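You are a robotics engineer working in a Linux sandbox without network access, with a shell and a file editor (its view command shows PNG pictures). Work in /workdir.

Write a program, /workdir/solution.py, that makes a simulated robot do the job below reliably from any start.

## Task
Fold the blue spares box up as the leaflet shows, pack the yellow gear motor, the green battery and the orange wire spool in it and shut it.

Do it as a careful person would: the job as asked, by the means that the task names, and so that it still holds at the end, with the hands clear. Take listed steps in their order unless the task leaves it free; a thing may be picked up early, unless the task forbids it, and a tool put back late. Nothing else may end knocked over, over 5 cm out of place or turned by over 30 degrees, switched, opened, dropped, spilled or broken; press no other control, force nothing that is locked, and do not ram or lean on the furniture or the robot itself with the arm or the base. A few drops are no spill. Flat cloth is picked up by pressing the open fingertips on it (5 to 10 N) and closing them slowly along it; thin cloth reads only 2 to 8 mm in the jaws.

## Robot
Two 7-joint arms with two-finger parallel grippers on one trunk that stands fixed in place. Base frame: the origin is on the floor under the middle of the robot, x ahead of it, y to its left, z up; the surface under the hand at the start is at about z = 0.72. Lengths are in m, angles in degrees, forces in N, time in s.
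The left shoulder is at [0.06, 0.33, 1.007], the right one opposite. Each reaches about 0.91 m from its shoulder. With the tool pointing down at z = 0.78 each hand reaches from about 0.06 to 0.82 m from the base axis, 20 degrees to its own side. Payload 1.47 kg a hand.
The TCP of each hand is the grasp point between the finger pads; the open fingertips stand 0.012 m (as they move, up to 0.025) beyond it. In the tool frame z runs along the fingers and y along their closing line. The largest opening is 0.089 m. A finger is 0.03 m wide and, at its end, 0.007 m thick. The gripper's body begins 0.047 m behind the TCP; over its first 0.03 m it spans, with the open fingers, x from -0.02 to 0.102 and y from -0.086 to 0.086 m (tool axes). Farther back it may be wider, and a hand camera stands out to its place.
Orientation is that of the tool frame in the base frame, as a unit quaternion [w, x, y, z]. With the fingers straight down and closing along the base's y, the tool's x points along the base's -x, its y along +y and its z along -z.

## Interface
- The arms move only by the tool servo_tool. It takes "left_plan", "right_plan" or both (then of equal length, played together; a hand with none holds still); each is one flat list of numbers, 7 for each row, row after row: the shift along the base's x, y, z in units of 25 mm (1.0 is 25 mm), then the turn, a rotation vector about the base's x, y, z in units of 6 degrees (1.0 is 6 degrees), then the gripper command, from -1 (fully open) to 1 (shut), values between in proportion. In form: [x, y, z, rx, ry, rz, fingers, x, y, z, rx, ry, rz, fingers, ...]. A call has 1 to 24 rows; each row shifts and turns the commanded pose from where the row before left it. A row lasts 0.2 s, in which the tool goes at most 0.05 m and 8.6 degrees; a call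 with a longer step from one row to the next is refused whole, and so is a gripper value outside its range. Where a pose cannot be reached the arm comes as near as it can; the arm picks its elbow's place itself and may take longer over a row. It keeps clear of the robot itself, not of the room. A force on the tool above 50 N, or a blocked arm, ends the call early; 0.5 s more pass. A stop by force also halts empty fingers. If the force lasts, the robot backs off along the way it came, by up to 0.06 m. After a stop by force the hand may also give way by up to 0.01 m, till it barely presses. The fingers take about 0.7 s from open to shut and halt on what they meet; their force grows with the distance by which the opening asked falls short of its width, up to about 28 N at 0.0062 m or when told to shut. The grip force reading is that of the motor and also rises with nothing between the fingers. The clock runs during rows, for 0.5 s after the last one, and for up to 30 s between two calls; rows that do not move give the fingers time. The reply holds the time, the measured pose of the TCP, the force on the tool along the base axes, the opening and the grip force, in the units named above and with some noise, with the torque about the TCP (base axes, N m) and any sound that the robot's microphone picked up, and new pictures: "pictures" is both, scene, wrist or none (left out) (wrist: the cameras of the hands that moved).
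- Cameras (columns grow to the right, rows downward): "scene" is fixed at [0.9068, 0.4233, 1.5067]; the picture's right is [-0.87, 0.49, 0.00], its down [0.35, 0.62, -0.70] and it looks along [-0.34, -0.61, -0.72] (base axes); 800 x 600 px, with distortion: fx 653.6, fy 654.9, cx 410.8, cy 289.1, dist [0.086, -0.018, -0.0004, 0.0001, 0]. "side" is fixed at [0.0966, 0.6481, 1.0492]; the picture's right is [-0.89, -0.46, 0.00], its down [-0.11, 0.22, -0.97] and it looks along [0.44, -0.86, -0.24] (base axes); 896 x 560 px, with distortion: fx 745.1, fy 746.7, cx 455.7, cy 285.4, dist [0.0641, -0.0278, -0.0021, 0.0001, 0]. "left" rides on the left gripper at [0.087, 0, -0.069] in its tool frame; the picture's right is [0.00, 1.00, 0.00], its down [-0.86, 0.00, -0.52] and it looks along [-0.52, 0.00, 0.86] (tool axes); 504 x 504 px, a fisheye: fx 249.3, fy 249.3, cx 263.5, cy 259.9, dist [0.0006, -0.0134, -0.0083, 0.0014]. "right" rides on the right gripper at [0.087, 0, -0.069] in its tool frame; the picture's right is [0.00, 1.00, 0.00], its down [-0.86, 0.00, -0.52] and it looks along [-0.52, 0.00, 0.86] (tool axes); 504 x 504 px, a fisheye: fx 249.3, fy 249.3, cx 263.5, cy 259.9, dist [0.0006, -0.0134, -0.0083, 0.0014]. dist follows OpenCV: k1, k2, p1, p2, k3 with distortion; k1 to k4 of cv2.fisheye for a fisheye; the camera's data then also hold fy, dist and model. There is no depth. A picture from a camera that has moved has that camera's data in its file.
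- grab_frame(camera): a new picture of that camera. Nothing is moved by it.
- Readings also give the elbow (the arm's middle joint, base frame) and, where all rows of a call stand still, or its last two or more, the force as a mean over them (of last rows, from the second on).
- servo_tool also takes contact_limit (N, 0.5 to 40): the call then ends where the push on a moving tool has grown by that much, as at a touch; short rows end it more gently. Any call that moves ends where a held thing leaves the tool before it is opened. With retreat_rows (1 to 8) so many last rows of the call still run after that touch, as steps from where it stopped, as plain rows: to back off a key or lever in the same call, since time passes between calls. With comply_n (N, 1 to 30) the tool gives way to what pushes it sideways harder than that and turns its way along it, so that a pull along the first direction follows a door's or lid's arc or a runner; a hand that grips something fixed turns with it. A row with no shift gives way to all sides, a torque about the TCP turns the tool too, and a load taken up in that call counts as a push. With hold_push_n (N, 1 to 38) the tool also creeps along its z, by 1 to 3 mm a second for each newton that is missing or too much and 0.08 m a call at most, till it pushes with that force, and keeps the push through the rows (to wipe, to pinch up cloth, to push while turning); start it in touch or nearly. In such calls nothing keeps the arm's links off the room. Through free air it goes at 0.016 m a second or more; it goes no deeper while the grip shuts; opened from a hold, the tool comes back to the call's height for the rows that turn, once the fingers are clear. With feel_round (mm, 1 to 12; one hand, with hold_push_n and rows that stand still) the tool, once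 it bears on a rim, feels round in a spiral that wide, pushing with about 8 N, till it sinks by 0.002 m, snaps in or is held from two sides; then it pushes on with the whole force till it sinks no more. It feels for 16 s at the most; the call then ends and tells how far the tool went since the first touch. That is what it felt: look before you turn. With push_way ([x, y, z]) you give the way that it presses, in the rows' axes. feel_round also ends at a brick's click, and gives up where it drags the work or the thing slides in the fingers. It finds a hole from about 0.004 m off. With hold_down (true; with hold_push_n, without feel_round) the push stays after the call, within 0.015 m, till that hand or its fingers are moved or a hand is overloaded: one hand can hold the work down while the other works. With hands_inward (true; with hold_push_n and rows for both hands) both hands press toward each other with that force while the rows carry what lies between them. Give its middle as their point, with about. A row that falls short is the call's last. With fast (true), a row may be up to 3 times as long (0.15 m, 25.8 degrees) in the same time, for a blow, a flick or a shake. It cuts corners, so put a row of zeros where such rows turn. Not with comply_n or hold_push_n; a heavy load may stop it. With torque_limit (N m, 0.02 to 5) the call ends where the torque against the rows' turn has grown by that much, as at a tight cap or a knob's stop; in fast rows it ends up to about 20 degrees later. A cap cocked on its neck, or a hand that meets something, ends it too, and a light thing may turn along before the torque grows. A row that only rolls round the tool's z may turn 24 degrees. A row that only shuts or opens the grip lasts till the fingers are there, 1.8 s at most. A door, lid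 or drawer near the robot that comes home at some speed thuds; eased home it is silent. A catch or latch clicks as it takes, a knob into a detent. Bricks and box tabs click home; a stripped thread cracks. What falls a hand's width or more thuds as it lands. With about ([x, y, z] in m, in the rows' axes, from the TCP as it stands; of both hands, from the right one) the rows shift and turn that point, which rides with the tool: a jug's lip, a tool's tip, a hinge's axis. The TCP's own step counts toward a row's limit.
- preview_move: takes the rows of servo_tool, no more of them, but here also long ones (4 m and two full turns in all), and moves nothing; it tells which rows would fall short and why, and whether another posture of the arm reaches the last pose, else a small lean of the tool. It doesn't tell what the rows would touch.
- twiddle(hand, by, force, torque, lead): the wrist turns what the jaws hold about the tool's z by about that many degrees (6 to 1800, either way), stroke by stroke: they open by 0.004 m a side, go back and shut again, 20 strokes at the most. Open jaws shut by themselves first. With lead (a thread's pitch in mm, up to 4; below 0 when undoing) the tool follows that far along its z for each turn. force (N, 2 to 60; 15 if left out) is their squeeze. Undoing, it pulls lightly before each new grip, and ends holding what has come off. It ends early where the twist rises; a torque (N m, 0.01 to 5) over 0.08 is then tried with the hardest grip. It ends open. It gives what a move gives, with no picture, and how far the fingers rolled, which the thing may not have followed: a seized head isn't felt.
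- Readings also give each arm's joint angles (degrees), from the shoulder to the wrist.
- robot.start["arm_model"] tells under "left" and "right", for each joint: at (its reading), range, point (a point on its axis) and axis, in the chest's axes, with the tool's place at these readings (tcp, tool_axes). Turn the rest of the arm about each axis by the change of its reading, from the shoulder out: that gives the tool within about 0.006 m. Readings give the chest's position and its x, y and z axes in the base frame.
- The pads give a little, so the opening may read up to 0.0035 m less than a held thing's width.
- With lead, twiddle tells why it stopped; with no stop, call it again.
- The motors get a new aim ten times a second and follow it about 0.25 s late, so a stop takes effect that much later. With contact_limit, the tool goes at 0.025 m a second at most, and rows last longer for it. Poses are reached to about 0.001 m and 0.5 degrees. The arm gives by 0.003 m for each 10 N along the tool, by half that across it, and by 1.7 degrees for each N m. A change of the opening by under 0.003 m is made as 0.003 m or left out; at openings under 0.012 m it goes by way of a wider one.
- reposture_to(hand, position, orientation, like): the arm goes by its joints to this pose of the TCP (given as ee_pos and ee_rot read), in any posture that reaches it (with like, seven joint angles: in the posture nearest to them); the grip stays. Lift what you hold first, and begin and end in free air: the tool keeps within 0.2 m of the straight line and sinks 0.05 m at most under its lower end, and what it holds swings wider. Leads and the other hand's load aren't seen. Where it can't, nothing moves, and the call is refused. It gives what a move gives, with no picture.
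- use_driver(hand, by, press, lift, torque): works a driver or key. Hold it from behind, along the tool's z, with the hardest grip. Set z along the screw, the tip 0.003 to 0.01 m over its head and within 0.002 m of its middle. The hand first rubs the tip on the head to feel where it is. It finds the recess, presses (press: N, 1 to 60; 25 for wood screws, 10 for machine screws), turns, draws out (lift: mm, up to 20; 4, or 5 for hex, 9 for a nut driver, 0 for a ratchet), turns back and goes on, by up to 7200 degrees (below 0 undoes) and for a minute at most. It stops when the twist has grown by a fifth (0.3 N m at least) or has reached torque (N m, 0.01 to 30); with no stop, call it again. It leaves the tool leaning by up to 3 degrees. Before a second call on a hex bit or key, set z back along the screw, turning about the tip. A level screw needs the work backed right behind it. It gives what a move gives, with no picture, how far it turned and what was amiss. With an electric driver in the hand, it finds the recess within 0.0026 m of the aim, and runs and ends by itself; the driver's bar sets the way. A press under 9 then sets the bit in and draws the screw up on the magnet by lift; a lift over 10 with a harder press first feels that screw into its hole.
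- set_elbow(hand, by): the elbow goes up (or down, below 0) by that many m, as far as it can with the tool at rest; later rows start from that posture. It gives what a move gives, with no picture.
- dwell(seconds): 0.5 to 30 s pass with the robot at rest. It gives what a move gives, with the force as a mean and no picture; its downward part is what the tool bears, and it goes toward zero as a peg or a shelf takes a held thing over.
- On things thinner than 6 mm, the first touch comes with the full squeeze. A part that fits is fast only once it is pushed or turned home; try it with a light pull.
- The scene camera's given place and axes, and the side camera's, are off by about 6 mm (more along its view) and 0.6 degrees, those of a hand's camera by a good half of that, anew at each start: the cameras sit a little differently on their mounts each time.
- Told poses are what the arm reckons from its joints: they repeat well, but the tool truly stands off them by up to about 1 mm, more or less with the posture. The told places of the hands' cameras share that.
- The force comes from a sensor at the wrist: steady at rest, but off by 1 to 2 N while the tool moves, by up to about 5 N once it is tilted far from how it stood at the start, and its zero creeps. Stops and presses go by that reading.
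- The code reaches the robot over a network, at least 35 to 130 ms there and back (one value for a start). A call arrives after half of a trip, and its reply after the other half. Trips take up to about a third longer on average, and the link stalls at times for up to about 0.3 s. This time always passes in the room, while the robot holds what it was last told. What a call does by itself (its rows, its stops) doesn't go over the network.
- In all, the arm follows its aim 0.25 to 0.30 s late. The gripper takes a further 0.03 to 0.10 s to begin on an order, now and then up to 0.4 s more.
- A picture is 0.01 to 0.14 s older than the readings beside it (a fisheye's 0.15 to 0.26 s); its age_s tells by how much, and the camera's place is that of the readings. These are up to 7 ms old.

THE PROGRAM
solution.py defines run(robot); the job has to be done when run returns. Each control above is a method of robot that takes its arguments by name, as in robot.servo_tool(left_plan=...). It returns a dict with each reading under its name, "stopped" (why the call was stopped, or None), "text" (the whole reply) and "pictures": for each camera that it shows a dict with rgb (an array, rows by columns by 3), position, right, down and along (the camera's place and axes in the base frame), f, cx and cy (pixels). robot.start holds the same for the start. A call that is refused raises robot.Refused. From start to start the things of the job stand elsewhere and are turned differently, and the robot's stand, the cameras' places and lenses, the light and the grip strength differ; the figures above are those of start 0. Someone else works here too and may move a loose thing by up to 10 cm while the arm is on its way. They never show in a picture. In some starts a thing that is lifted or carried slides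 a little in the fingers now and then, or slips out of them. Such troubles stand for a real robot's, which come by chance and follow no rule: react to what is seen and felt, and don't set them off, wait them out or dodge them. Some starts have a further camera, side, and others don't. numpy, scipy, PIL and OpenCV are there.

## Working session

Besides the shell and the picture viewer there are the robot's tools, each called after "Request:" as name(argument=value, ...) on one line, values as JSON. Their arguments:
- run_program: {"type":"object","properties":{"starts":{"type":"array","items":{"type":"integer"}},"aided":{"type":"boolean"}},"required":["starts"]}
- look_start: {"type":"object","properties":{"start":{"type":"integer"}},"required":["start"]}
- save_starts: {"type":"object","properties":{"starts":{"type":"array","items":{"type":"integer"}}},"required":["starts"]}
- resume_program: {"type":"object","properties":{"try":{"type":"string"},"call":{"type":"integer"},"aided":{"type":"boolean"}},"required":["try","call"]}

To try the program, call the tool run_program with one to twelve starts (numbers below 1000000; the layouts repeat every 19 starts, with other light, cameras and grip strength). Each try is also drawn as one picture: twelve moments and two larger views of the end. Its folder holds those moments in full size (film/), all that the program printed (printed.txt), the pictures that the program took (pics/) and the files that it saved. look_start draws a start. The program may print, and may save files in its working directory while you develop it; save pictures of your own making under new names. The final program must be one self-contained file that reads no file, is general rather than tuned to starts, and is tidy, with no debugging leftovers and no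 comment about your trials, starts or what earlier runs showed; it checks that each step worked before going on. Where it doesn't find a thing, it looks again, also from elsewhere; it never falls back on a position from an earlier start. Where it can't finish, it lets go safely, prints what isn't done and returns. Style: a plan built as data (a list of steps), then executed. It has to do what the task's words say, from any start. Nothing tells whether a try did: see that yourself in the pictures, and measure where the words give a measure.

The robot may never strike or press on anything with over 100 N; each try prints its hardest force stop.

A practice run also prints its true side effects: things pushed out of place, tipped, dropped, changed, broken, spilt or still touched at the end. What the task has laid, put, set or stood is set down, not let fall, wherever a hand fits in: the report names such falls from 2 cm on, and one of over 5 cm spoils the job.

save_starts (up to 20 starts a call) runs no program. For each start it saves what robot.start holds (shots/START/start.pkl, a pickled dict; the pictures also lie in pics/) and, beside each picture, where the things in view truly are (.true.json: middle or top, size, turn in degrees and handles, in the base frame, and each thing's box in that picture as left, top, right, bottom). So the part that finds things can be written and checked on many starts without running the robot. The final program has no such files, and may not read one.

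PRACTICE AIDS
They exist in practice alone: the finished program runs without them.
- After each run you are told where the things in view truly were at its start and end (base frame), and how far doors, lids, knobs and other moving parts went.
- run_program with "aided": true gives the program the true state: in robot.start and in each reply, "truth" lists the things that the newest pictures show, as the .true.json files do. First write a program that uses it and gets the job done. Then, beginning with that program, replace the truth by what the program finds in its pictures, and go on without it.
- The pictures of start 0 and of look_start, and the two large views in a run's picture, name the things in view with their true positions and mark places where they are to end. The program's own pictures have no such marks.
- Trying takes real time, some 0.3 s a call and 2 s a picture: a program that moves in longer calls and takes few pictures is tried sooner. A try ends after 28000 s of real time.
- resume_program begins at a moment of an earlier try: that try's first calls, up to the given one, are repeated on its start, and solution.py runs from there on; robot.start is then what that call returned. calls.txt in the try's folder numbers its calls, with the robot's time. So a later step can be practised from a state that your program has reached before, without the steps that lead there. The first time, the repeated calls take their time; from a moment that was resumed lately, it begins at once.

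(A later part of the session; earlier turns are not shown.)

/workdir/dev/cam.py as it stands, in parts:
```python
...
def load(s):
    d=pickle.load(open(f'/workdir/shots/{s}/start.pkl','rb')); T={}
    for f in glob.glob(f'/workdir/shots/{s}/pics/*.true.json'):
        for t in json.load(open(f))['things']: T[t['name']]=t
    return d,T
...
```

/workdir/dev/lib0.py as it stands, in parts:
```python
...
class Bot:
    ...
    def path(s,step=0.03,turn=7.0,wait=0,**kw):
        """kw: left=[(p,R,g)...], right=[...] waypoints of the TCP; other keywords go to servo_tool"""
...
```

```bash
cd /workdir && for f in e9 e12 e13 e14 e17 e23 e24; do echo "#### $f"; cat dev/$f.py; done; echo; cat dev/cam.py dev/clear.py dev/lay.py; cat last.sh tools_sum.py
```

```text
#### e9
K=('front wall','wall top','inner wall','left side','right side','left front ear','right front ear','left back ear','right back ear')
Job.look=lambda s,tag,cams=('scene',):[brief(s,tag,K,cam=c) for c in cams]
def relook(s,tag): s.look(tag); s.B=Box(s.b)
def side(s,sx,goal=147.5):
    B=s.B; h='right'
    RH=B.O(90-sx*-45,(-sx,1),30)
    s.turn('left',(None,RH,1.0)); s.turn('right',(None,s.Rlift((sx,0)),1.0))
    s.hold('left',(-sx*28,12),RH)
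    L=s.lift('right',(sx*81.5,0),(sx,0),39.7,36,13)
    def ang():
        p,Rm=s.b.pose(h); q=B.inv(p+Rm@[-0.015,0,tipz(0)]); q0=B.inv(L(0,0)[0]+L(0,0)[1]@[-0.015,0,tipz(0)])
        u=sx*(q[0]-q0[0]); z=q[2]-1.5; return math.degrees(math.atan2(z,u)+math.asin(1.5/math.hypot(u,z)))
    top=150; s.wall(L,h,39.7,12,top)
    for i in range(4):
        a=ang()
        if a>goal-1: break
        t=top+min(8,(goal-a)*1.3); s.wall(L,h,39.7,top,t); top=t
    s.r.dwell(seconds=7); s.look('over %.1f %.1f'%(top,ang()))
    s.wall(L,h,39.7,top,78); s.up('right',0.08); s.up('left',0.08); relook(s,'side')
def ear(s,h,sx,sy,top=152,rho=30,a0=-32):
    B=s.B; R=B.O(90*sy,(sx,0),3); Rb=B.R.T@R
    V=np.array([(x,y,0) for x in(-15,15) for y in(-7,7)]+[(x,y,0) for x in(-8,8) for y in(-12,12)],float)@Rb.T
    def W(a,off=0,z=9):
        c,n=cs(a); u=np.array([-sx*n,sy*c,0]); m=np.array([sx*c,sy*n,0])
        dd=-V@m; w=np.exp((dd-dd.max())/3); t=(w@V)/w.sum()
        return B.W(np.array([sx*82,sy*58.5,z])+u*(rho-t@u)+m*(1.5+dd.max()+off),R)
    s.over(h,W(a0,8),70); s.go(h,W(a0,8))
    s.go(h,*[W(a) for a in np.linspace(a0,top,23)],wait=1); s.r.dwell(seconds=6); s.look('  ear')
    s.go(h,*[W(a) for a in np.linspace(top,80,9)],W(80,4,80))
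Job.ear=ear
def front(s):
    B=s.B; RH=B.O(90,(0,1),30)
    s.turn('left',(None,RH,1.0)); s.turn('right',(None,s.Rlift((0,-1)),1.0))
    s.hold('left',(0,35),RH)
    L,c,at,F=lift2(s,'right',(0,-61.5),(0,-1),85.7,58,9,4.5)
    s.go('right',*[L(u,z) for u,z in ((36,66),(28,58),(20,50),(12,42),(6,35),(3,32),(1,32))],step=0.005,wait=2)
    s.r.dwell(seconds=4); s.look('up')
    s.go('right',L(35,25),L(80,25),L(85,90)); s.look('rel')
def run(robot):
    s=Job(robot)
    side(s,1); side(s,-1); s.ears(-1); s.B=Box(s.b); s.ears(1); s.B=Box(s.b); front(s)
    s.B=B=Box(s.b); R=B.O(0); h='right'
    W=lambda u,z:B.W((0,-61.5-u,z),R,0)
    s.turn(h,(None,R,1.0))
    s.over(h,W(70,62),50); s.go(h,W(70,62)); s.go(h,W(40,64),W(10,70),step=0.008)
    for u,z in ((-1,69),(-9,64),(-16,57),(-21,48),(-25,39),(-26,30),(-25,22),(-21,15),(-17,11),(-14,10),(-12,9),(-10,8),(-8,8)):
        o=s.go(h,W(u,z),step=0.004,wait=2,contact_limit=20); sayr(s,f'{u},{z}')
        if z<50 and u%2: s.look('')
    s.look('end')
    s.go(h,W(-30,20),W(-30,90),step=0.01); s.look('rel',('right','scene'))
#### e12
def square(s,h,sx):
    B=s.B; R=B.O(90 if h=='left' else -90,(sx,0),15); W=lambda x,z:B.W((sx*(x+6),-20,z),R)
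    s.over(h,W(100,33),40); s.go(h,W(100,33),W(82,33),step=0.006,wait=3); s.r.dwell(seconds=4); sayr(s,'sq',h); s.go(h,W(95,33),W(95,75))
def run(robot):
    s=Job(robot); B=s.B; h='right'; RH=B.O(0,(0,1),35)
    s.turn('left',(None,RH,1.0)); s.turn('right',(None,B.O(-90),1.0))
    s.hold('left',(0,38),RH)
    square(s,'right',1); square(s,'right',-1); s.look('sq')
    s.B=B=Box(s.b)
    L,c,at,F=lift2(s,'right',(0,-61.5),(0,-1),85.7,58,9,4.5)
    s.go('right',*[L(u,z) for u,z in ((36,66),(28,60),(20,58),(10,58),(2,62),(-6,66),(-14,63),(-22,56))],step=0.004,wait=2); sayr(s,'top'); s.look('')
    # L(u,z): u of the inner corner; outer corner is at u+30
    for u,z in ((-30,50),(-42,46),(-50,40),(-56,30),(-57,20),(-56,12),(-55,6)):
        o=s.go(h,L(u,z),step=0.004,wait=2); sayr(s,f'{u+30},{z}'); s.look('')
        if o['stopped']: return
#### e13
K=('front wall','wall top','inner wall','left side','right side')
def run(robot):
    s=Job(robot); B=s.B; h='right'; RH=B.O(0,(0,1),35); X=-45
    s.up('left',0.002); s.b.cmd['left']=s.b.pose('left'); s.up('left',0.06)
    s.hold('left',(X,38),RH,n=36); y0=B.inv(s.b.tip('left'))[1]
    L,c,at,F=lift2(s,'right',(X,-61.5),(0,-1),89,58,9,4.5)
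    s.go(h,*[L(u,z) for u,z in ((36,66),(28,60),(20,58),(10,58),(2,62),(-6,66),(-14,63),(-22,56),(-30,50),(-42,46),(-50,40),(-56,30),(-57,20),(-56,12),(-55,6),(-52,3))],step=0.004,wait=2); sayr(s,'rolled'); s.look('')
    c=np.array([-47,3.]); 
    for i in range(14):
        o=s.go(h,L(*c),step=0.002,wait=2); f=F(); u,z=at(); sh=B.inv(s.b.tip('left'))[1]-y0; Y=-61.5-(u+30)-sh
        print('%.1f,%.1f sh%.1f'%(Y,z,sh),np.round(f,1),end=' '); s.look('')
        if Y<-52 or f[0]<-26: break
        c+=[3,np.clip(4.5-z,-1,1)]
    s.go(h,(None,None,None),wait=4,hold_push_n=20,hold_down=True,push_way=[0,0,-1]); sayr(s,'anchor'); s.look('')
    s.b.cmd['left']=s.b.pose('left'); s.up('left',0.06); sayr(s,'free'); s.look('')
    p,R=s.b.pose(h); Y=B.inv(p+R@[0.015,0,tipz(0)])[1]
    R=B.O(0,(1,0),20); W=lambda z:B.W((68,Y-3,z),R,0,(15,0,0))
    s.go('left',B.W((68,40,70),R,0,(15,0,0)),W(65)); s.go('left',W(52),wait=2); sayr(s,'above','left')
    for z in (47,45,43,41,39,37,35,33):
        o=s.go('left',W(z),step=0.002,wait=2); sayr(s,z,'left'); s.look('   ')
        if s.b.truth['wall top']['now']>87: break
    s.up('left',0.08); s.go(h,(s.b.pose(h)[0]+B.R@[0,0.005,0.004],None,None)); s.up(h,0.1); s.look('rel',('scene','right'))
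#### e14
K=('back wall','lid','left lid wing','right lid wing','lid flap')
def off(s,h,dz=0.08): s.up(h,dz); s.go(h,(None,None,None),wait=1); s.b.cmd[h]=(s.b.pose(h)[0],s.b.cmd[h][1])
def flap(s,h,hinge,n,r,goal,d,xy,RH,rho=24):
    B=s.B; g=OTHER[h]; n=np.array(n,float)
    s.turn(g,(None,RH,1.0)); s.turn(h,(None,s.Rlift(n),1.0))
    s.hold(g,xy,RH,n=34); p0=s.b.tip(g)
    L=s.lift(h,hinge,n,r,40,d)
    def ang():
        p,Rm=s.b.pose(h); q=B.inv(p+Rm@[-0.015,0,tipz(0)]); q0=B.inv(L(0,0)[0]+L(0,0)[1]@[-0.015,0,tipz(0)])
        u=(q[:2]-q0[:2])@n; z=q[2]-1.5; return math.degrees(math.atan2(z,u)+math.asin(1.5/math.hypot(u,z)))
    top=goal+4; s.wall(L,h,r,14,top,rho)
    for i in range(4):
        a=ang()
        if a>goal-1: break
        t=top+min(8,(goal-a)*1.3); s.wall(L,h,r,top,t,rho); top=t
    s.r.dwell(seconds=7); sayr(s,'',h); s.look('over %.1f %.1f'%(top,ang()))
    s.wall(L,h,r,top,85,rho); off(s,h); off(s,g); relook(s,'set')
def run(robot):
    s=Job(robot); B=s.B
    flap(s,'left',(76.5,171),(1,0),32.5,160,15,(-20,165),B.O(-45,(-1,-1),30))
    B=s.B; flap(s,'right',(-76.5,171),(-1,0),32.5,160,15,(15,175),B.O(-45,(1,1),30))
    B=s.B; flap(s,'left',(0,216.6),(0,1),32.9,170,17,(0,148),B.O(0,(0,-1),35))
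    s.look('',('right','left'))
#### e17
K=('back wall','lid','left lid wing','right lid wing','lid flap','left back ear','right back ear')
def run(robot):
    s=Job(robot); B=s.B; h='left'; s.look('0')
    RH=B.O(0,(0,-1),35)
    s.turn('right',(None,RH,1.0)); s.turn(h,(None,B.O(90),1.0))
    s.hold('right',(0,-8),RH,n=25); sayr(s,'hold')
    ear(s,h,-1,1,top=150,a0=45); s.look('ear'); s.up(h,0.05)
    R0=B.O(90,(0,1),45); G=24
    s.turn(h,(None,R0,gcmd(G/1000)))
    def W(a,g):
        Q=rot([1,0,0],a); p=np.array([0,61.5,1.5])+Q@(np.array([-75,158,17])-[0,61.5,1.5]); R=B.R@Q@B.R.T@R0
        return (B.W(p,R,3)[0],R,gcmd(g/1000))
    s.over(h,W(0,G),60); s.go(h,W(0,G),wait=1); sayr(s,'at',h); s.go(h,W(0,0),wait=5); sayr(s,'grip',h); s.look('')
    for a in range(10,91,10):
        s.go(h,W(a-5,0),W(a,0),wait=2); sayr(s,a,h)
        if a in(20,50,90): s.look('')
    s.r.dwell(seconds=7); s.go(h,*[W(a,0) for a in range(85,50,-5)],wait=2); sayr(s,'back',h); s.look('')
    s.go(h,W(55,G),wait=4); s.go(h,(s.b.cmd[h][0]-s.b.cmd[h][1][:,2]*0.07,None,None)); s.up(h,0.05); off(s,'right',0.1); s.look('rel',('scene','side'))
#### e23
K=('back wall','lid','left lid wing','right lid wing','lid flap','left back ear','right back ear')
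def run(robot):
    s=Job(robot); shut2(s)
#### e24
K=('back wall','lid','left lid wing','right lid wing','lid flap','left back ear','right back ear')
def run(robot):
    s=Job(robot); B=s.B; h='left'; g='right'; s.look('0'); out=False
    s.up(h,-0.001)
    for i in range(14):
        o=s.go(h,(s.b.cmd[h][0]+B.R@[0,-0.0006,-0.003],None,None),wait=2); sayr(s,i,h); s.look('')
        if not out and s.b.truth['lid']['now']>80: out=True; s.go(g,(s.b.cmd[g][0]+B.R@[0,-0.012,0.002],None,None),wait=1)
        if s.b.F(h)[2]>20: break
    s.b.take(s.r.dwell(seconds=6))
    for i in range(5): s.up(h,0.003,wait=2); sayr(s,i,h); s.look('rel')
    s.up(h,0.12); s.look('rel'); off(s,g); s.b.take(s.r.dwell(seconds=30)); s.look('',('scene','side'))

import numpy as np, cv2, pickle, json, glob
def project(p, P):
    P=np.asarray(P,float); d=P-np.asarray(p['position'])
    x=d@np.asarray(p['right']); y=d@np.asarray(p['down']); z=d@np.asarray(p['along'])
    k=p['dist']
    if p['model']=='fisheye':
        r=np.hypot(x,y)+1e-12; t=np.arctan2(r,z); t2=t*t
        s=t*(1+t2*(k[0]+t2*(k[1]+t2*(k[2]+t2*k[3]))))/r
        u,v=x*s,y*s
    else:
        x=x/z;y=y/z;r2=x*x+y*y; s=1+r2*(k[0]+r2*(k[1]+r2*k[4]))
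        u=x*s+2*k[2]*x*y+k[3]*(r2+2*x*x); v=y*s+k[2]*(r2+2*y*y)+2*k[3]*x*y
    return np.stack([p['f']*u+p['cx'],p['fy']*v+p['cy']],-1)
def ortho(p,c,yaw,xr,yr,res,z):
    xs=np.arange(xr[0],xr[1],res); ys=np.arange(yr[1],yr[0],-res)
    X,Y=np.meshgrid(xs,ys); a=np.radians(yaw)
    P=np.stack([c[0]+X*np.cos(a)-Y*np.sin(a),c[1]+X*np.sin(a)+Y*np.cos(a),np.full_like(X,z)],-1)
    uv=project(p,P).astype(np.float32)
    return cv2.remap(p['rgb'],uv[...,0],uv[...,1],cv2.INTER_CUBIC)
def load(s):
    d=pickle.load(open(f'/workdir/shots/{s}/start.pkl','rb')); T={}
    for f in glob.glob(f'/workdir/shots/{s}/pics/*.true.json'):
        for t in json.load(open(f))['things']: T[t['name']]=t
    return d,T
def loadpic(path):
    from PIL import Image
    p=json.load(open(path.replace('.png','.json'))); p['rgb']=np.array(Image.open(path).convert('RGB')); return p
def hand_boxes(gap=0.0):
    t=tipz(gap/1000)*1000; g=gap/2
    return np.array([[-15,15,-g-7,g+7,t-38,t],[-8,8,-g-12,g+12,t-38,t-10],[-20,20,-g-27,g+27,t-56,t-34],[-20,20,-max(g+33,50),max(g+33,50),-60,t-54],
      [-30,30,-50,50,-90,-50],[-40,40,-50,50,-135,-90],[-60,-35,-17,17,-130,-75],[75,113,-22,22,-105,-57],[35,95,-10,10,-140,-90],[-46,46,-46,46,-290,-135]],float)/1000
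def hand_pts(gap=0.0,res=0.008):
    P=[]
    for b in hand_boxes(gap):
        g=np.stack(np.meshgrid(*[np.linspace(b[2*i],b[2*i+1],max(2,int((b[2*i+1]-b[2*i])/res)+2)) for i in range(3)],indexing='ij'),-1)
        m=np.ones(g.shape[:3],bool); m[1:-1,1:-1,1:-1]=False; P.append(g[m])
    return np.vstack(P)
def gapof(g): return (1-g)/2*88.8
def dist_to_hand(P,W):
    q=(P-W[0])@W[1]; bx=hand_boxes(gapof(W[2])); lo=bx[:,0::2]; hi=bx[:,1::2]
    d=np.maximum(lo[None]-q[:,None],q[:,None]-hi[None]); s=np.linalg.norm(np.maximum(d,0),axis=2)+np.minimum(d.max(2),0)
    i,j=np.unravel_index(s.argmin(),s.shape); return round(s[i,j]*1000,1),j
def world_pts(W): return hand_pts(gapof(W[2]))@W[1].T+W[0]
def clearance(W1,W2): return dist_to_hand(world_pts(W1),W2),dist_to_hand(world_pts(W2),W1)[1]
import sys; sys.path.insert(0,'/workdir/dev')
from cam import *
for s in range(19):
    d,T=load(s); b=T['blue spares box']; t=T.get('picking tray'); l=T.get('box leaflet')
    f=lambda x:'-' if x is None else '%6.3f %6.3f y%5.0f'%(x['centre'][0],x['centre'][1],x['yaw'])
    print('%2d box'%s,f(b),'| tray',f(t),'| leaf',f(l),'|',' '.join('%s(%.2f,%.2f)'%(n.split()[0][0],*T[n]['centre'][:2]) for n in T if n.split()[0] in('yellow','green','orange')),'L',np.round(d['left_ee_pos'],2),'R',np.round(d['right_ee_pos'],2))
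print(T.get('box leaflet'),T.get('picking tray')); print([ (k,v) for k,v in T.items() if k.split()[0] in('yellow','green','orange')])
print(d.keys())
#!/bin/bash
d=$(ls -d /workdir/runs/* | sort -t/ -k4 -n | tail -1); echo $d; tail -${1:-70} $d/printed.txt | cut -c1-${2:-260}
import json,glob,pickle,numpy as np
for s in range(19):
    T={}
    for f in glob.glob(f'shots/{s}/pics/*.true.json'):
        for t in json.load(open(f))['things']: T[t['name']]=t
    d=pickle.load(open(f'shots/{s}/start.pkl','rb'))
    print('==',s,list(d['pictures']),d['left_ee_pos'],d['right_ee_pos'],d['chest position'],d['pictures']['scene']['position'])
    for n,t in T.items():
        if 'size' in t: print('   ',n,t.get('centre',t.get('top')),t['size'],t['yaw'],t.get('foot_top_z'))
    print([n for n in T if 'size' not in T[n]] if s==0 else len(T))
```

```bash
cd /workdir && python3 dev/lay.py; nproc; free -g; python3 -c "import numpy, scipy, cv2; print(numpy.__version__, scipy.__version__, cv2.__version__)"; ls shots/0 shots/0/pics; ls runs/044_start11 runs/044_start11/*/ | head -60
```

```text
 0 box  0.554  0.058 y  180 | tray  0.568 -0.330 y  -75 | leaf - | y(0.48,-0.35) g(0.57,-0.33) o(0.65,-0.31) L [0.56 0.13 0.96] R [ 0.42 -0.33  1.02]
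 1 box  0.404  0.122 y    5 | tray  0.424 -0.183 y  116 | leaf  0.703  0.026 y  -90 | y(0.50,-0.14) g(0.43,-0.18) o(0.35,-0.22) L [0.53 0.09 1.02] R [ 0.42 -0.2   1.03]
 2 box  0.482  0.108 y   54 | tray - | leaf - | y(0.62,-0.11) g(0.53,-0.12) o(0.45,-0.14) L [0.46 0.19 0.95] R [ 0.44 -0.15  1.  ]
 3 box  0.444  0.013 y  -54 | tray  0.526 -0.259 y  167 | leaf - | y(0.55,-0.17) g(0.53,-0.26) o(0.51,-0.34) L [0.39 0.04 1.06] R [ 0.49 -0.42  0.97]
 4 box  0.489  0.028 y   43 | tray  0.522 -0.224 y   90 | leaf - | y(0.61,-0.23) g(0.52,-0.22) o(0.44,-0.22) L [0.54 0.15 0.98] R [ 0.5  -0.4   0.98]
 5 box  0.508  0.160 y -107 | tray  0.602 -0.101 y -102 | leaf - | y(0.52,-0.08) g(0.60,-0.10) o(0.69,-0.12) L [0.45 0.25 1.03] R [ 0.61 -0.27  0.99]
 6 box  0.527  0.143 y  -60 | tray - | leaf - | y(0.68,-0.09) g(0.64,-0.17) o(0.61,-0.25) L [0.56 0.24 0.97] R [ 0.41 -0.21  1.06]
 7 box  0.462  0.052 y   26 | tray  0.485 -0.209 y   70 | leaf - | y(0.57,-0.24) g(0.49,-0.21) o(0.41,-0.18) L [0.44 0.13 1.04] R [ 0.46 -0.29  1.02]
 8 box  0.363  0.038 y  -92 | tray - | leaf - | y(0.53,-0.15) g(0.45,-0.16) o(0.36,-0.16) L [0.45 0.09 0.98] R [ 0.4  -0.23  1.06]
 9 box  0.434  0.119 y  156 | tray - | leaf - | y(0.47,-0.21) g(0.53,-0.28) o(0.58,-0.35) L [0.46 0.03 0.97] R [ 0.38 -0.26  1.06]
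10 box  0.562  0.166 y   47 | tray  0.556 -0.169 y   -6 | leaf - | y(0.55,-0.26) g(0.56,-0.17) o(0.56,-0.09) L [0.48 0.22 0.98] R [ 0.43 -0.16  1.  ]
11 box  0.480 -0.029 y  -16 | tray - | leaf - | y(0.62,-0.31) g(0.53,-0.31) o(0.44,-0.30) L [0.46 0.02 1.01] R [ 0.45 -0.46  1.01]
12 box  0.339  0.117 y  -24 | tray - | leaf  0.735  0.043 y -110 | y(0.43,-0.14) g(0.34,-0.14) o(0.26,-0.14) L [0.48 0.24 0.96] R [ 0.55 -0.32  1.03]
13 box  0.499  0.235 y  -60 | tray  0.456 -0.120 y  159 | leaf - | y(0.49,-0.04) g(0.46,-0.12) o(0.43,-0.20) L [0.49 0.32 0.98] R [ 0.45 -0.09  1.02]
14 box  0.511  0.142 y  -44 | tray  0.590 -0.152 y -148 | leaf - | y(0.55,-0.08) g(0.59,-0.15) o(0.63,-0.22) L [0.42 0.2  1.06] R [ 0.42 -0.2   1.05]
15 box  0.517  0.193 y   99 | tray  0.562 -0.110 y -131 | leaf - | y(0.50,-0.05) g(0.56,-0.11) o(0.63,-0.17) L [0.48 0.24 0.97] R [ 0.55 -0.22  0.96]
16 box  0.495  0.175 y   36 | tray  0.464 -0.126 y -108 | leaf - | y(0.38,-0.10) g(0.46,-0.12) o(0.55,-0.15) L [0.47 0.26 1.01] R [ 0.43 -0.17  1.05]
17 box  0.452  0.123 y  111 | tray - | leaf - | y(0.35,-0.28) g(0.39,-0.20) o(0.41,-0.12) L [0.45 0.11 1.  ] R [ 0.4  -0.3   1.06]
18 box  0.394  0.276 y  -44 | tray  0.348  0.018 y -112 | leaf - | y(0.27,0.05) g(0.35,0.02) o(0.43,-0.01) L [0.44 0.47 1.04] R [0.39 0.03 1.06]
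None {'name': 'picking tray', 'centre': [0.348, 0.018, 0.724], 'size': [0.136, 0.276, 0.009], 'yaw': -112.0, 'tilt': 0, 'foot_top_z': [0.72, 0.729], 'box': [1, 64, 104, 240]}
[('yellow gear motor', {'name': 'yellow gear motor', 'centre': [0.267, 0.053, 0.735], 'size': [0.036, 0.061, 0.022], 'yaw': -22.0, 'tilt': 0, 'foot_top_z': [0.724, 0.746], 'box': [27, 103, 65, 144]}), ('green battery', {'name': 'green battery', 'centre': [0.346, 0.019, 0.733], 'size': [0.068, 0.037, 0.019], 'yaw': -112.0, 'tilt': 0, 'foot_top_z': [0.724, 0.743], 'box': [24, 144, 58, 186]}), ('orange wire spool', {'name': 'orange wire spool', 'centre': [0.427, -0.014, 0.738], 'size': [0.048, 0.048, 0.028], 'yaw': -112.0, 'tilt': 0, 'foot_top_z': [0.724, 0.752], 'box': [26, 189, 50, 220]})]
dict_keys(['stopped', 'text', 'time_s', 'left_ee_pos', 'left_ee_rot', 'left_ft_force', 'left_moment', 'left_finger_gap', 'left_grasp_force', 'left_joint angles', 'left_elbow', 'right_ee_pos', 'right_ee_rot', 'right_ft_force', 'right_moment', 'right_finger_gap', 'right_grasp_force', 'right_joint angles', 'right_elbow', 'chest position', 'chest axes', 'pictures', 'arm_model'])
2
               total        used        free      shared  buff/cache   available
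Mem:               3           0           3           0           0           3
Swap:              0           0           0
2.3.5 1.16.1 4.12.0
shots/0:
pics
start.pkl

shots/0/pics:
000_left.json
000_left.png
000_left.true.json
000_right.json
000_right.png
000_right.true.json
000_scene.json
000_scene.png
000_scene.true.json
000_side.json
000_side.png
000_side.true.json
runs/044_start11:
calls.txt
film
film.png
pics
printed.txt
solution.py

runs/044_start11/film/:
00_583s.png
01_647s.png
02_723s.png
03_778s.png
04_780s.png
05_784s.png
06_787s.png
07_790s.png
08_799s.png
09_802s.png
10_805s.png
11_838s.png

runs/044_start11/pics/:
478_scene.json
478_scene.png
479_scene.json
479_scene.png
482_scene.json
482_scene.png
484_scene.json
484_scene.png
487_scene.json
487_scene.png
489_scene.json
489_scene.png
491_scene.json
491_scene.png
493_scene.json
493_scene.png
495_scene.json
495_scene.png
498_scene.json
498_scene.png
500_scene.json
500_scene.png
502_scene.json
502_scene.png
504_scene.json
504_scene.png
506_scene.json
506_scene.png
508_scene.json
508_scene.png
512_scene.json
512_scene.png
513_side.json
513_side.png
```

View /workdir/pics/layouts.png

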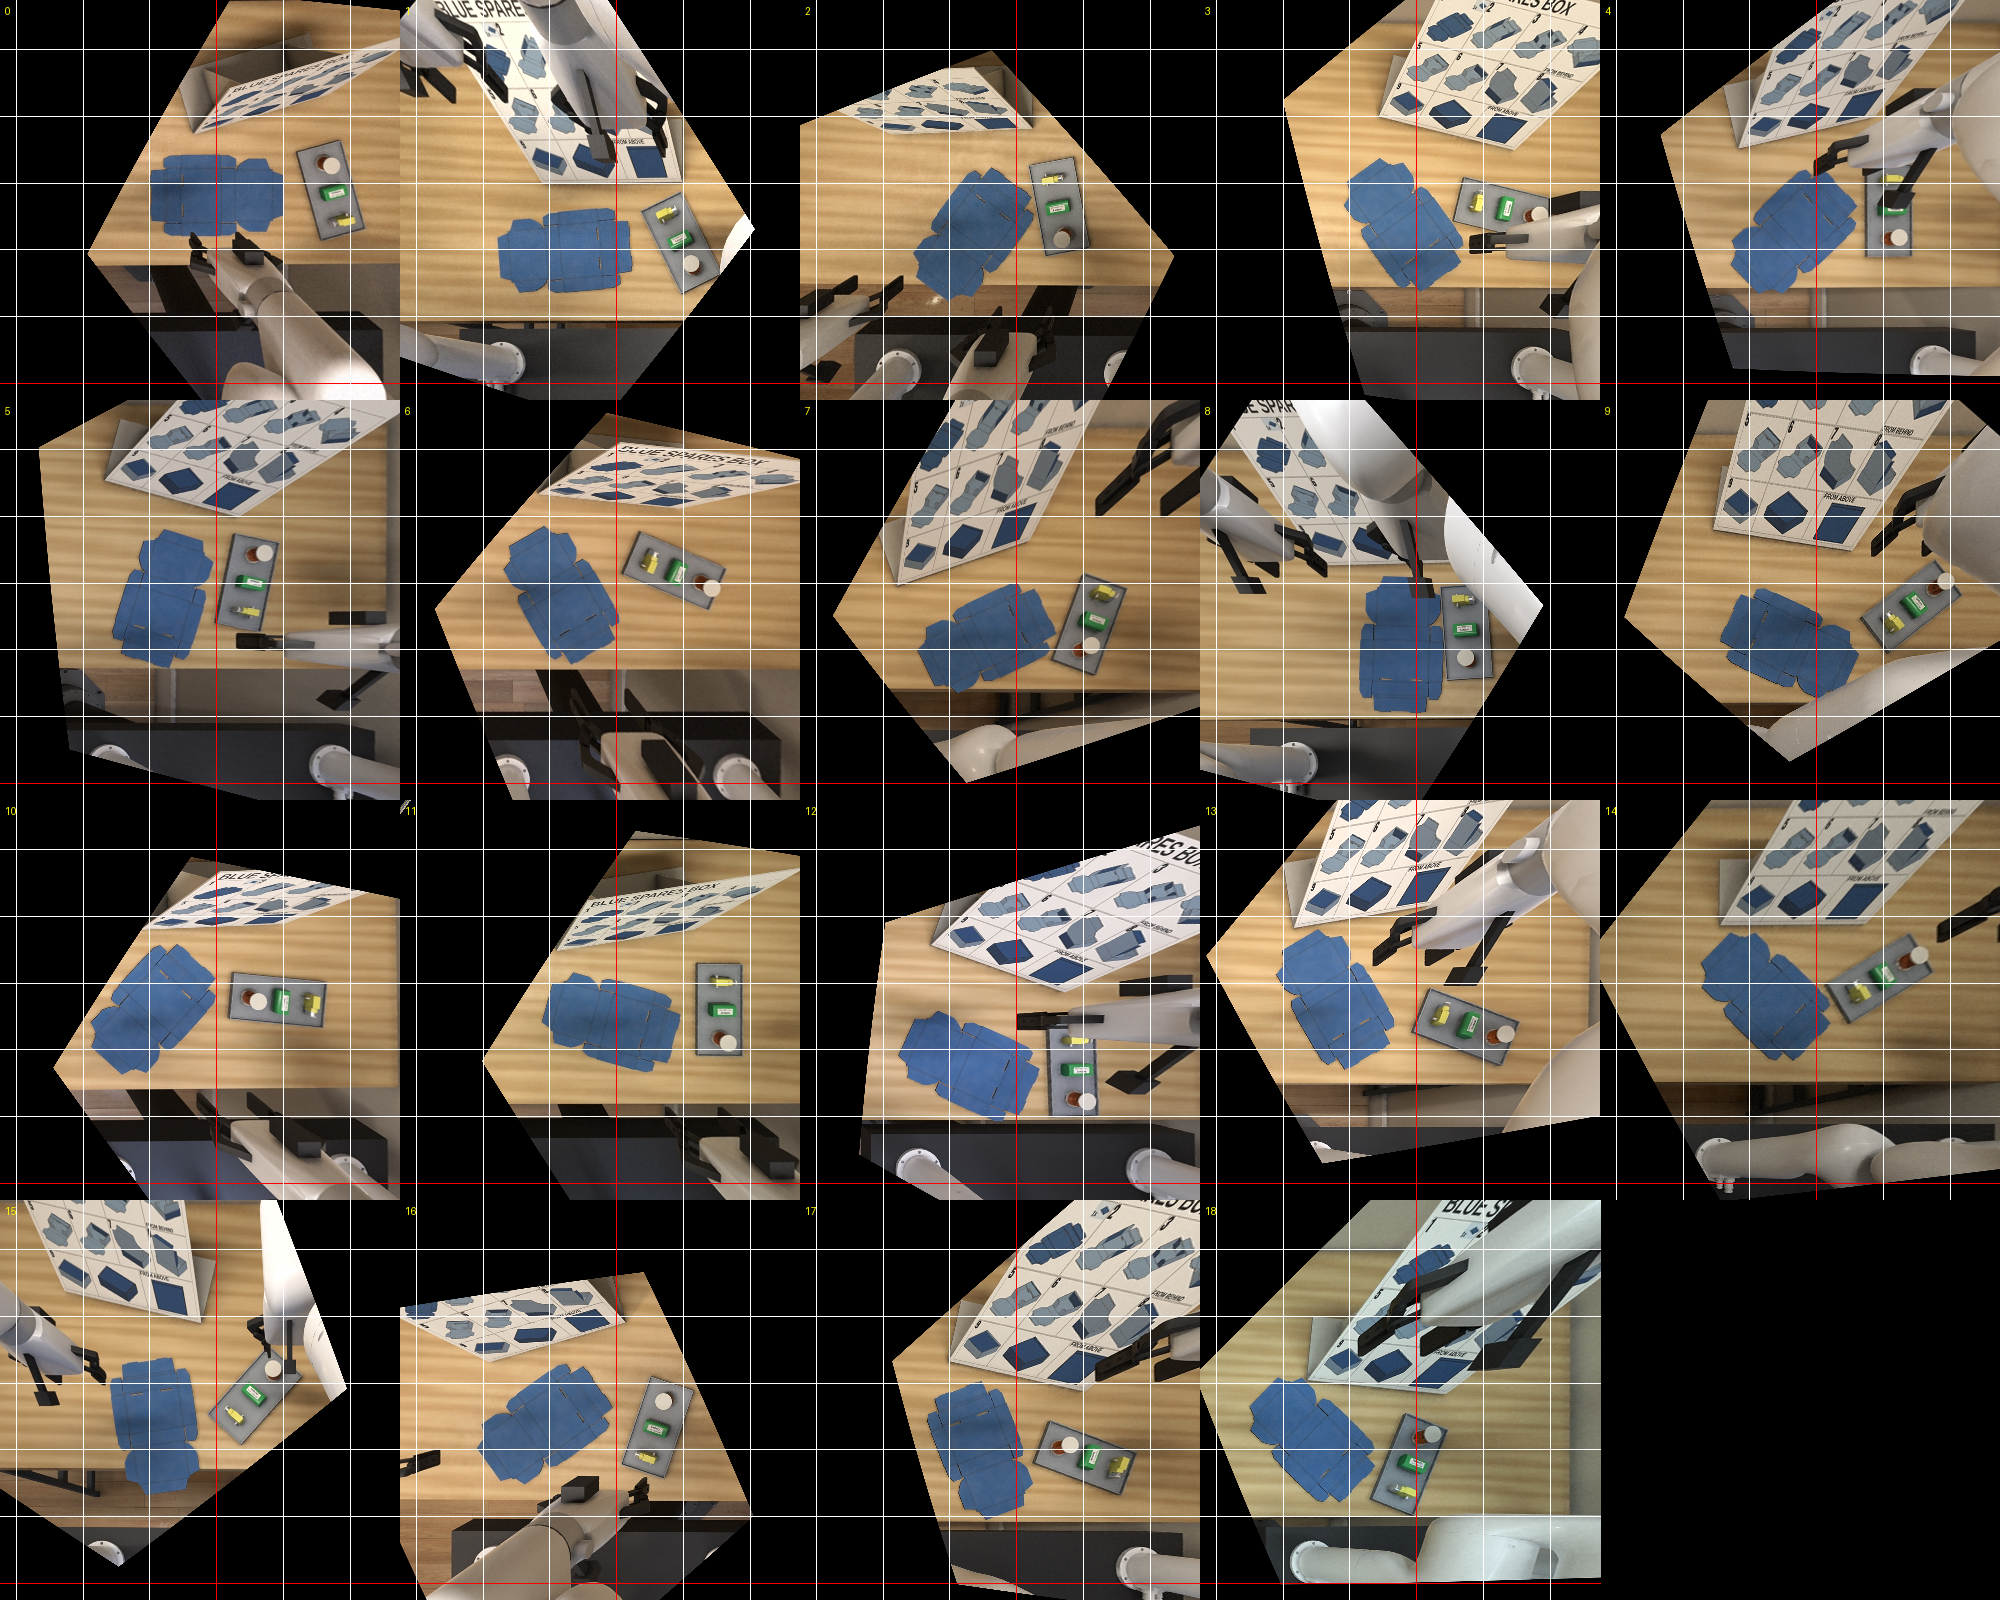

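```bash
cd /workdir && python3 - <<'E'
import sys; sys.path.insert(0,'dev')
from cam import *
import collections
acc=collections.defaultdict(list)
for s in range(19):
    d,T=load(s); b=T['blue spares box']; a=np.radians(b['yaw']); R=np.array([[np.cos(a),-np.sin(a),0],[np.sin(a),np.cos(a),0],[0,0,1]])
    for n,t in T.items():
        if 'pivot' in t: acc[n].append((np.array(t['pivot'])-b['centre'])@R*1000)
for n,v in acc.items(): print(n,len(v),np.round(np.mean(v,0),1),np.round(np.std(v,0),1))
d,T=load(0); print(T['blue spares box']); print([t for n,t in T.items() if 'lid' in n][:2]); print(d['pictures']['left'].keys()); print({k:v for k,v in d['pictures']['left'].items() if k!='rgb'})
print(d['text'][:1500])
for s in range(19):
    d,T=load(s); print(s,list(d['pictures']),T['blue spares box']['centre'][2],np.round(d['pictures']['scene']['position'],2),d['pictures']['scene']['rgb'].shape,d['pictures']['scene']['model'],d['pictures']['left']['rgb'].shape,d['pictures']['left']['model'],round(d['pictures']['left']['f']),d['chest position'])
E
ls -l --time-style=full-iso runs/021_start11 | head; tail -3 runs/021_start11/calls.txt; ls -l --time-style=full-iso runs/021_start11/pics | sed -n '2p;$p'
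```

```text
blue spares box front wall 17 [  0.  -61.7   0. ] [0.6 0.4 0. ]
blue spares box wall top 11 [   0.2 -102.5    0. ] [0.8 0.4 0. ]
blue spares box inner wall 8 [   0.  -109.4    0. ] [0.5 0.4 0. ]
blue spares box left front ear 10 [-102.6  -58.3    0. ] [0.4 0.4 0. ]
blue spares box right front ear 10 [102.5 -58.5   0. ] [0.5 0.6 0. ]
blue spares box left side 18 [-81.5   0.2   0. ] [0.4 0.4 0. ]
blue spares box right side 18 [81.5 -0.1  0. ] [0.4 0.4 0. ]
blue spares box back wall 19 [ 0.  61.5  0. ] [0.4 0.4 0. ]
blue spares box left back ear 18 [-102.6   58.3    0. ] [0.5 0.6 0. ]
blue spares box right back ear 16 [102.8  58.1   0. ] [0.4 0.6 0. ]
blue spares box right lid wing 13 [ 77.4 159.2   0. ] [0.7 0.5 0. ]
blue spares box lid 15 [  0.3 102.6   0. ] [0.5 0.4 0. ]
blue spares box left lid wing 12 [-76.7 159.6   0. ] [0.8 0.6 0. ]
blue spares box lid flap 10 [  0.5 215.5   0. ] [1.1 0.5 0. ]
{'name': 'blue spares box', 'centre': [0.554, 0.058, 0.721], 'size': [0.163, 0.123, 0.003], 'yaw': 180.0, 'tilt': 0, 'foot_top_z': [0.72, 0.723], 'box': [144, 127, 255, 251]}
[]
dict_keys(['position', 'right', 'down', 'along', 'f', 'cx', 'cy', 'fy', 'dist', 'model', 'age_s', 'rgb'])
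{'position': array([0.4712, 0.1327, 1.0263]), 'right': array([ 4.e-04,  1.e+00, -3.e-04]), 'down': array([ 8.553e-01, -1.000e-04,  5.182e-01]), 'along': array([ 5.182e-01, -5.000e-04, -8.553e-01]), 'f': 249.3, 'cx': 263.5, 'cy': 259.9, 'fy': 249.3, 'dist': array([ 0.0006, -0.0134, -0.0083,  0.0014]), 'model': 'fisheye', 'age_s': 0.23}
time_s: 0.0
left_ee_pos: [0.5579, 0.1339, 0.9562]
left_ee_rot: [0.0, 0.0, 1.0, 0.0]
left_ft_force: [0.0, 0.0, 0.0]
left_moment: [0.0, 0.0, 0.0]
left_finger_gap: 0.0888
left_grasp_force: 0.0
left_joint angles: [5.9, 13.5, 17.3, 102.6, -4.4, 64.5, -155.4]
left_elbow: [0.1748, 0.303, 1.2801]
right_ee_pos: [0.4165, -0.3342, 1.016]
right_ee_rot: [0.0, 0.0, 1.0, 0.0]
right_ft_force: [0.0, 0.0, 0.0]
right_moment: [0.0, 0.0, 0.0]
right_finger_gap: 0.0888
right_grasp_force: 0.1
right_joint angles: [-59.8, -37.5, 46.3, 130.4, 26.6, 78.8, 154.4]
right_elbow: [0.018, -0.182, 1.2621]
chest position: [-0.0001, 0.0, 1.0071]
chest axes: [[1.0, 0.0004, 0.0], [-0.0004, 1.0, 0.0], [0.0, 0.0, 1.0]]
0 ['scene', 'right', 'left', 'side'] 0.721 [0.91 0.42 1.51] (600, 800, 3) radial (504, 504, 3) fisheye 249 [-0.0001, 0.0, 1.0071]
1 ['scene', 'right', 'left', 'side'] 0.721 [-0.02 -0.44  1.46] (600, 800, 3) radial (504, 504, 3) fisheye 249 [-0.0, 0.0002, 1.0072]
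2 ['scene', 'right', 'left', 'side'] 0.721 [ 0.86 -0.37  1.48] (600, 800, 3) radial (504, 504, 3) fisheye 249 [0.0001, -0.0001, 1.007]
3 ['scene', 'right', 'left', 'side'] 0.721 [0.35 0.44 1.49] (600, 800, 3) radial (504, 504, 3) fisheye 249 [0.0, 0.0, 1.007]
4 ['scene', 'right', 'left', 'side'] 0.721 [0.31 0.6  1.43] (600, 800, 3) radial (504, 504, 3) fisheye 249 [-0.0, 0.0001, 1.007]
5 ['scene', 'right', 'left', 'side'] 0.721 [0.49 1.02 1.58] (600, 800, 3) radial (504, 504, 3) fisheye 249 [-0.0001, 0.0001, 1.0069]
6 ['scene', 'right', 'left', 'side'] 0.721 [1.02 0.53 1.34] (600, 800, 3) radial (504, 504, 3) fisheye 249 [0.0001, 0.0001, 1.0071]
7 ['scene', 'right', 'left', 'side'] 0.721 [0.05 0.59 1.33] (600, 800, 3) radial (504, 504, 3) fisheye 249 [0.0001, 0.0, 1.0069]
8 ['scene', 'right', 'left', 'side'] 0.721 [ 0.07 -0.42  1.53] (600, 800, 3) radial (504, 504, 3) fisheye 249 [0.0001, -0.0001, 1.007]
9 ['scene', 'right', 'left', 'side'] 0.721 [0.03 0.54 1.38] (600, 800, 3) radial (504, 504, 3) fisheye 249 [0.0001, 0.0001, 1.007]
10 ['scene', 'right', 'left', 'side'] 0.721 [0.89 0.65 1.43] (600, 800, 3) radial (504, 504, 3) fisheye 249 [0.0, 0.0001, 1.007]
11 ['scene', 'right', 'left', 'side'] 0.721 [0.85 0.4  1.43] (600, 800, 3) radial (504, 504, 3) fisheye 249 [0.0003, 0.0001, 1.007]
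12 ['scene', 'right', 'left', 'side'] 0.721 [0.46 0.76 1.34] (600, 800, 3) radial (504, 504, 3) fisheye 249 [0.0001, -0.0002, 1.007]
13 ['scene', 'right', 'left', 'side'] 0.721 [0.18 0.78 1.42] (600, 800, 3) radial (504, 504, 3) fisheye 249 [0.0001, 0.0001, 1.007]
14 ['scene', 'right', 'left', 'side'] 0.721 [0.04 0.98 1.47] (600, 800, 3) radial (504, 504, 3) fisheye 249 [-0.0, 0.0, 1.0071]
15 ['scene', 'right', 'left', 'side'] 0.721 [ 0.1  -0.23  1.61] (600, 800, 3) radial (504, 504, 3) fisheye 249 [-0.0, -0.0, 1.0068]
16 ['scene', 'right', 'left', 'side'] 0.721 [ 0.66 -0.42  1.55] (600, 800, 3) radial (504, 504, 3) fisheye 249 [0.0001, -0.0001, 1.0068]
17 ['scene', 'right', 'left', 'side'] 0.721 [0.22 0.64 1.31] (600, 800, 3) radial (504, 504, 3) fisheye 249 [-0.0001, 0.0002, 1.007]
18 ['scene', 'right', 'left', 'side'] 0.721 [0.15 0.9  1.35] (600, 800, 3) radial (504, 504, 3) fisheye 249 [-0.0002, 0.0, 1.007]
total 1360
-rw-r--r-- 1 agent agent    4578 1970-01-01 00:00:00.000000000 +0000 calls.txt
drwxr-xr-x 2 agent agent    4096 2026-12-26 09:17:38.642427733 +0000 film
-rw-r--r-- 1 agent agent 1343567 1970-01-01 00:00:00.000000000 +0000 film.png
drwxr-xr-x 2 agent agent    4096 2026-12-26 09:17:05.579915100 +0000 pics
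-rw-r--r-- 1 agent agent    2637 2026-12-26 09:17:05.598426339 +0000 printed.txt
-rw-r--r-- 1 agent agent   20725 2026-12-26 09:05:58.891460578 +0000 solution.py
205 389.2 s servo_tool
206 389.3 s grab_frame
207 389.4 s grab_frame
-rw-r--r-- 1 agent agent    272 1970-01-01 00:00:00.000000000 +0000 000_left.json
-rw-r--r-- 1 agent agent 646358 1970-01-01 00:00:00.000000000 +0000 239_scene.png
```

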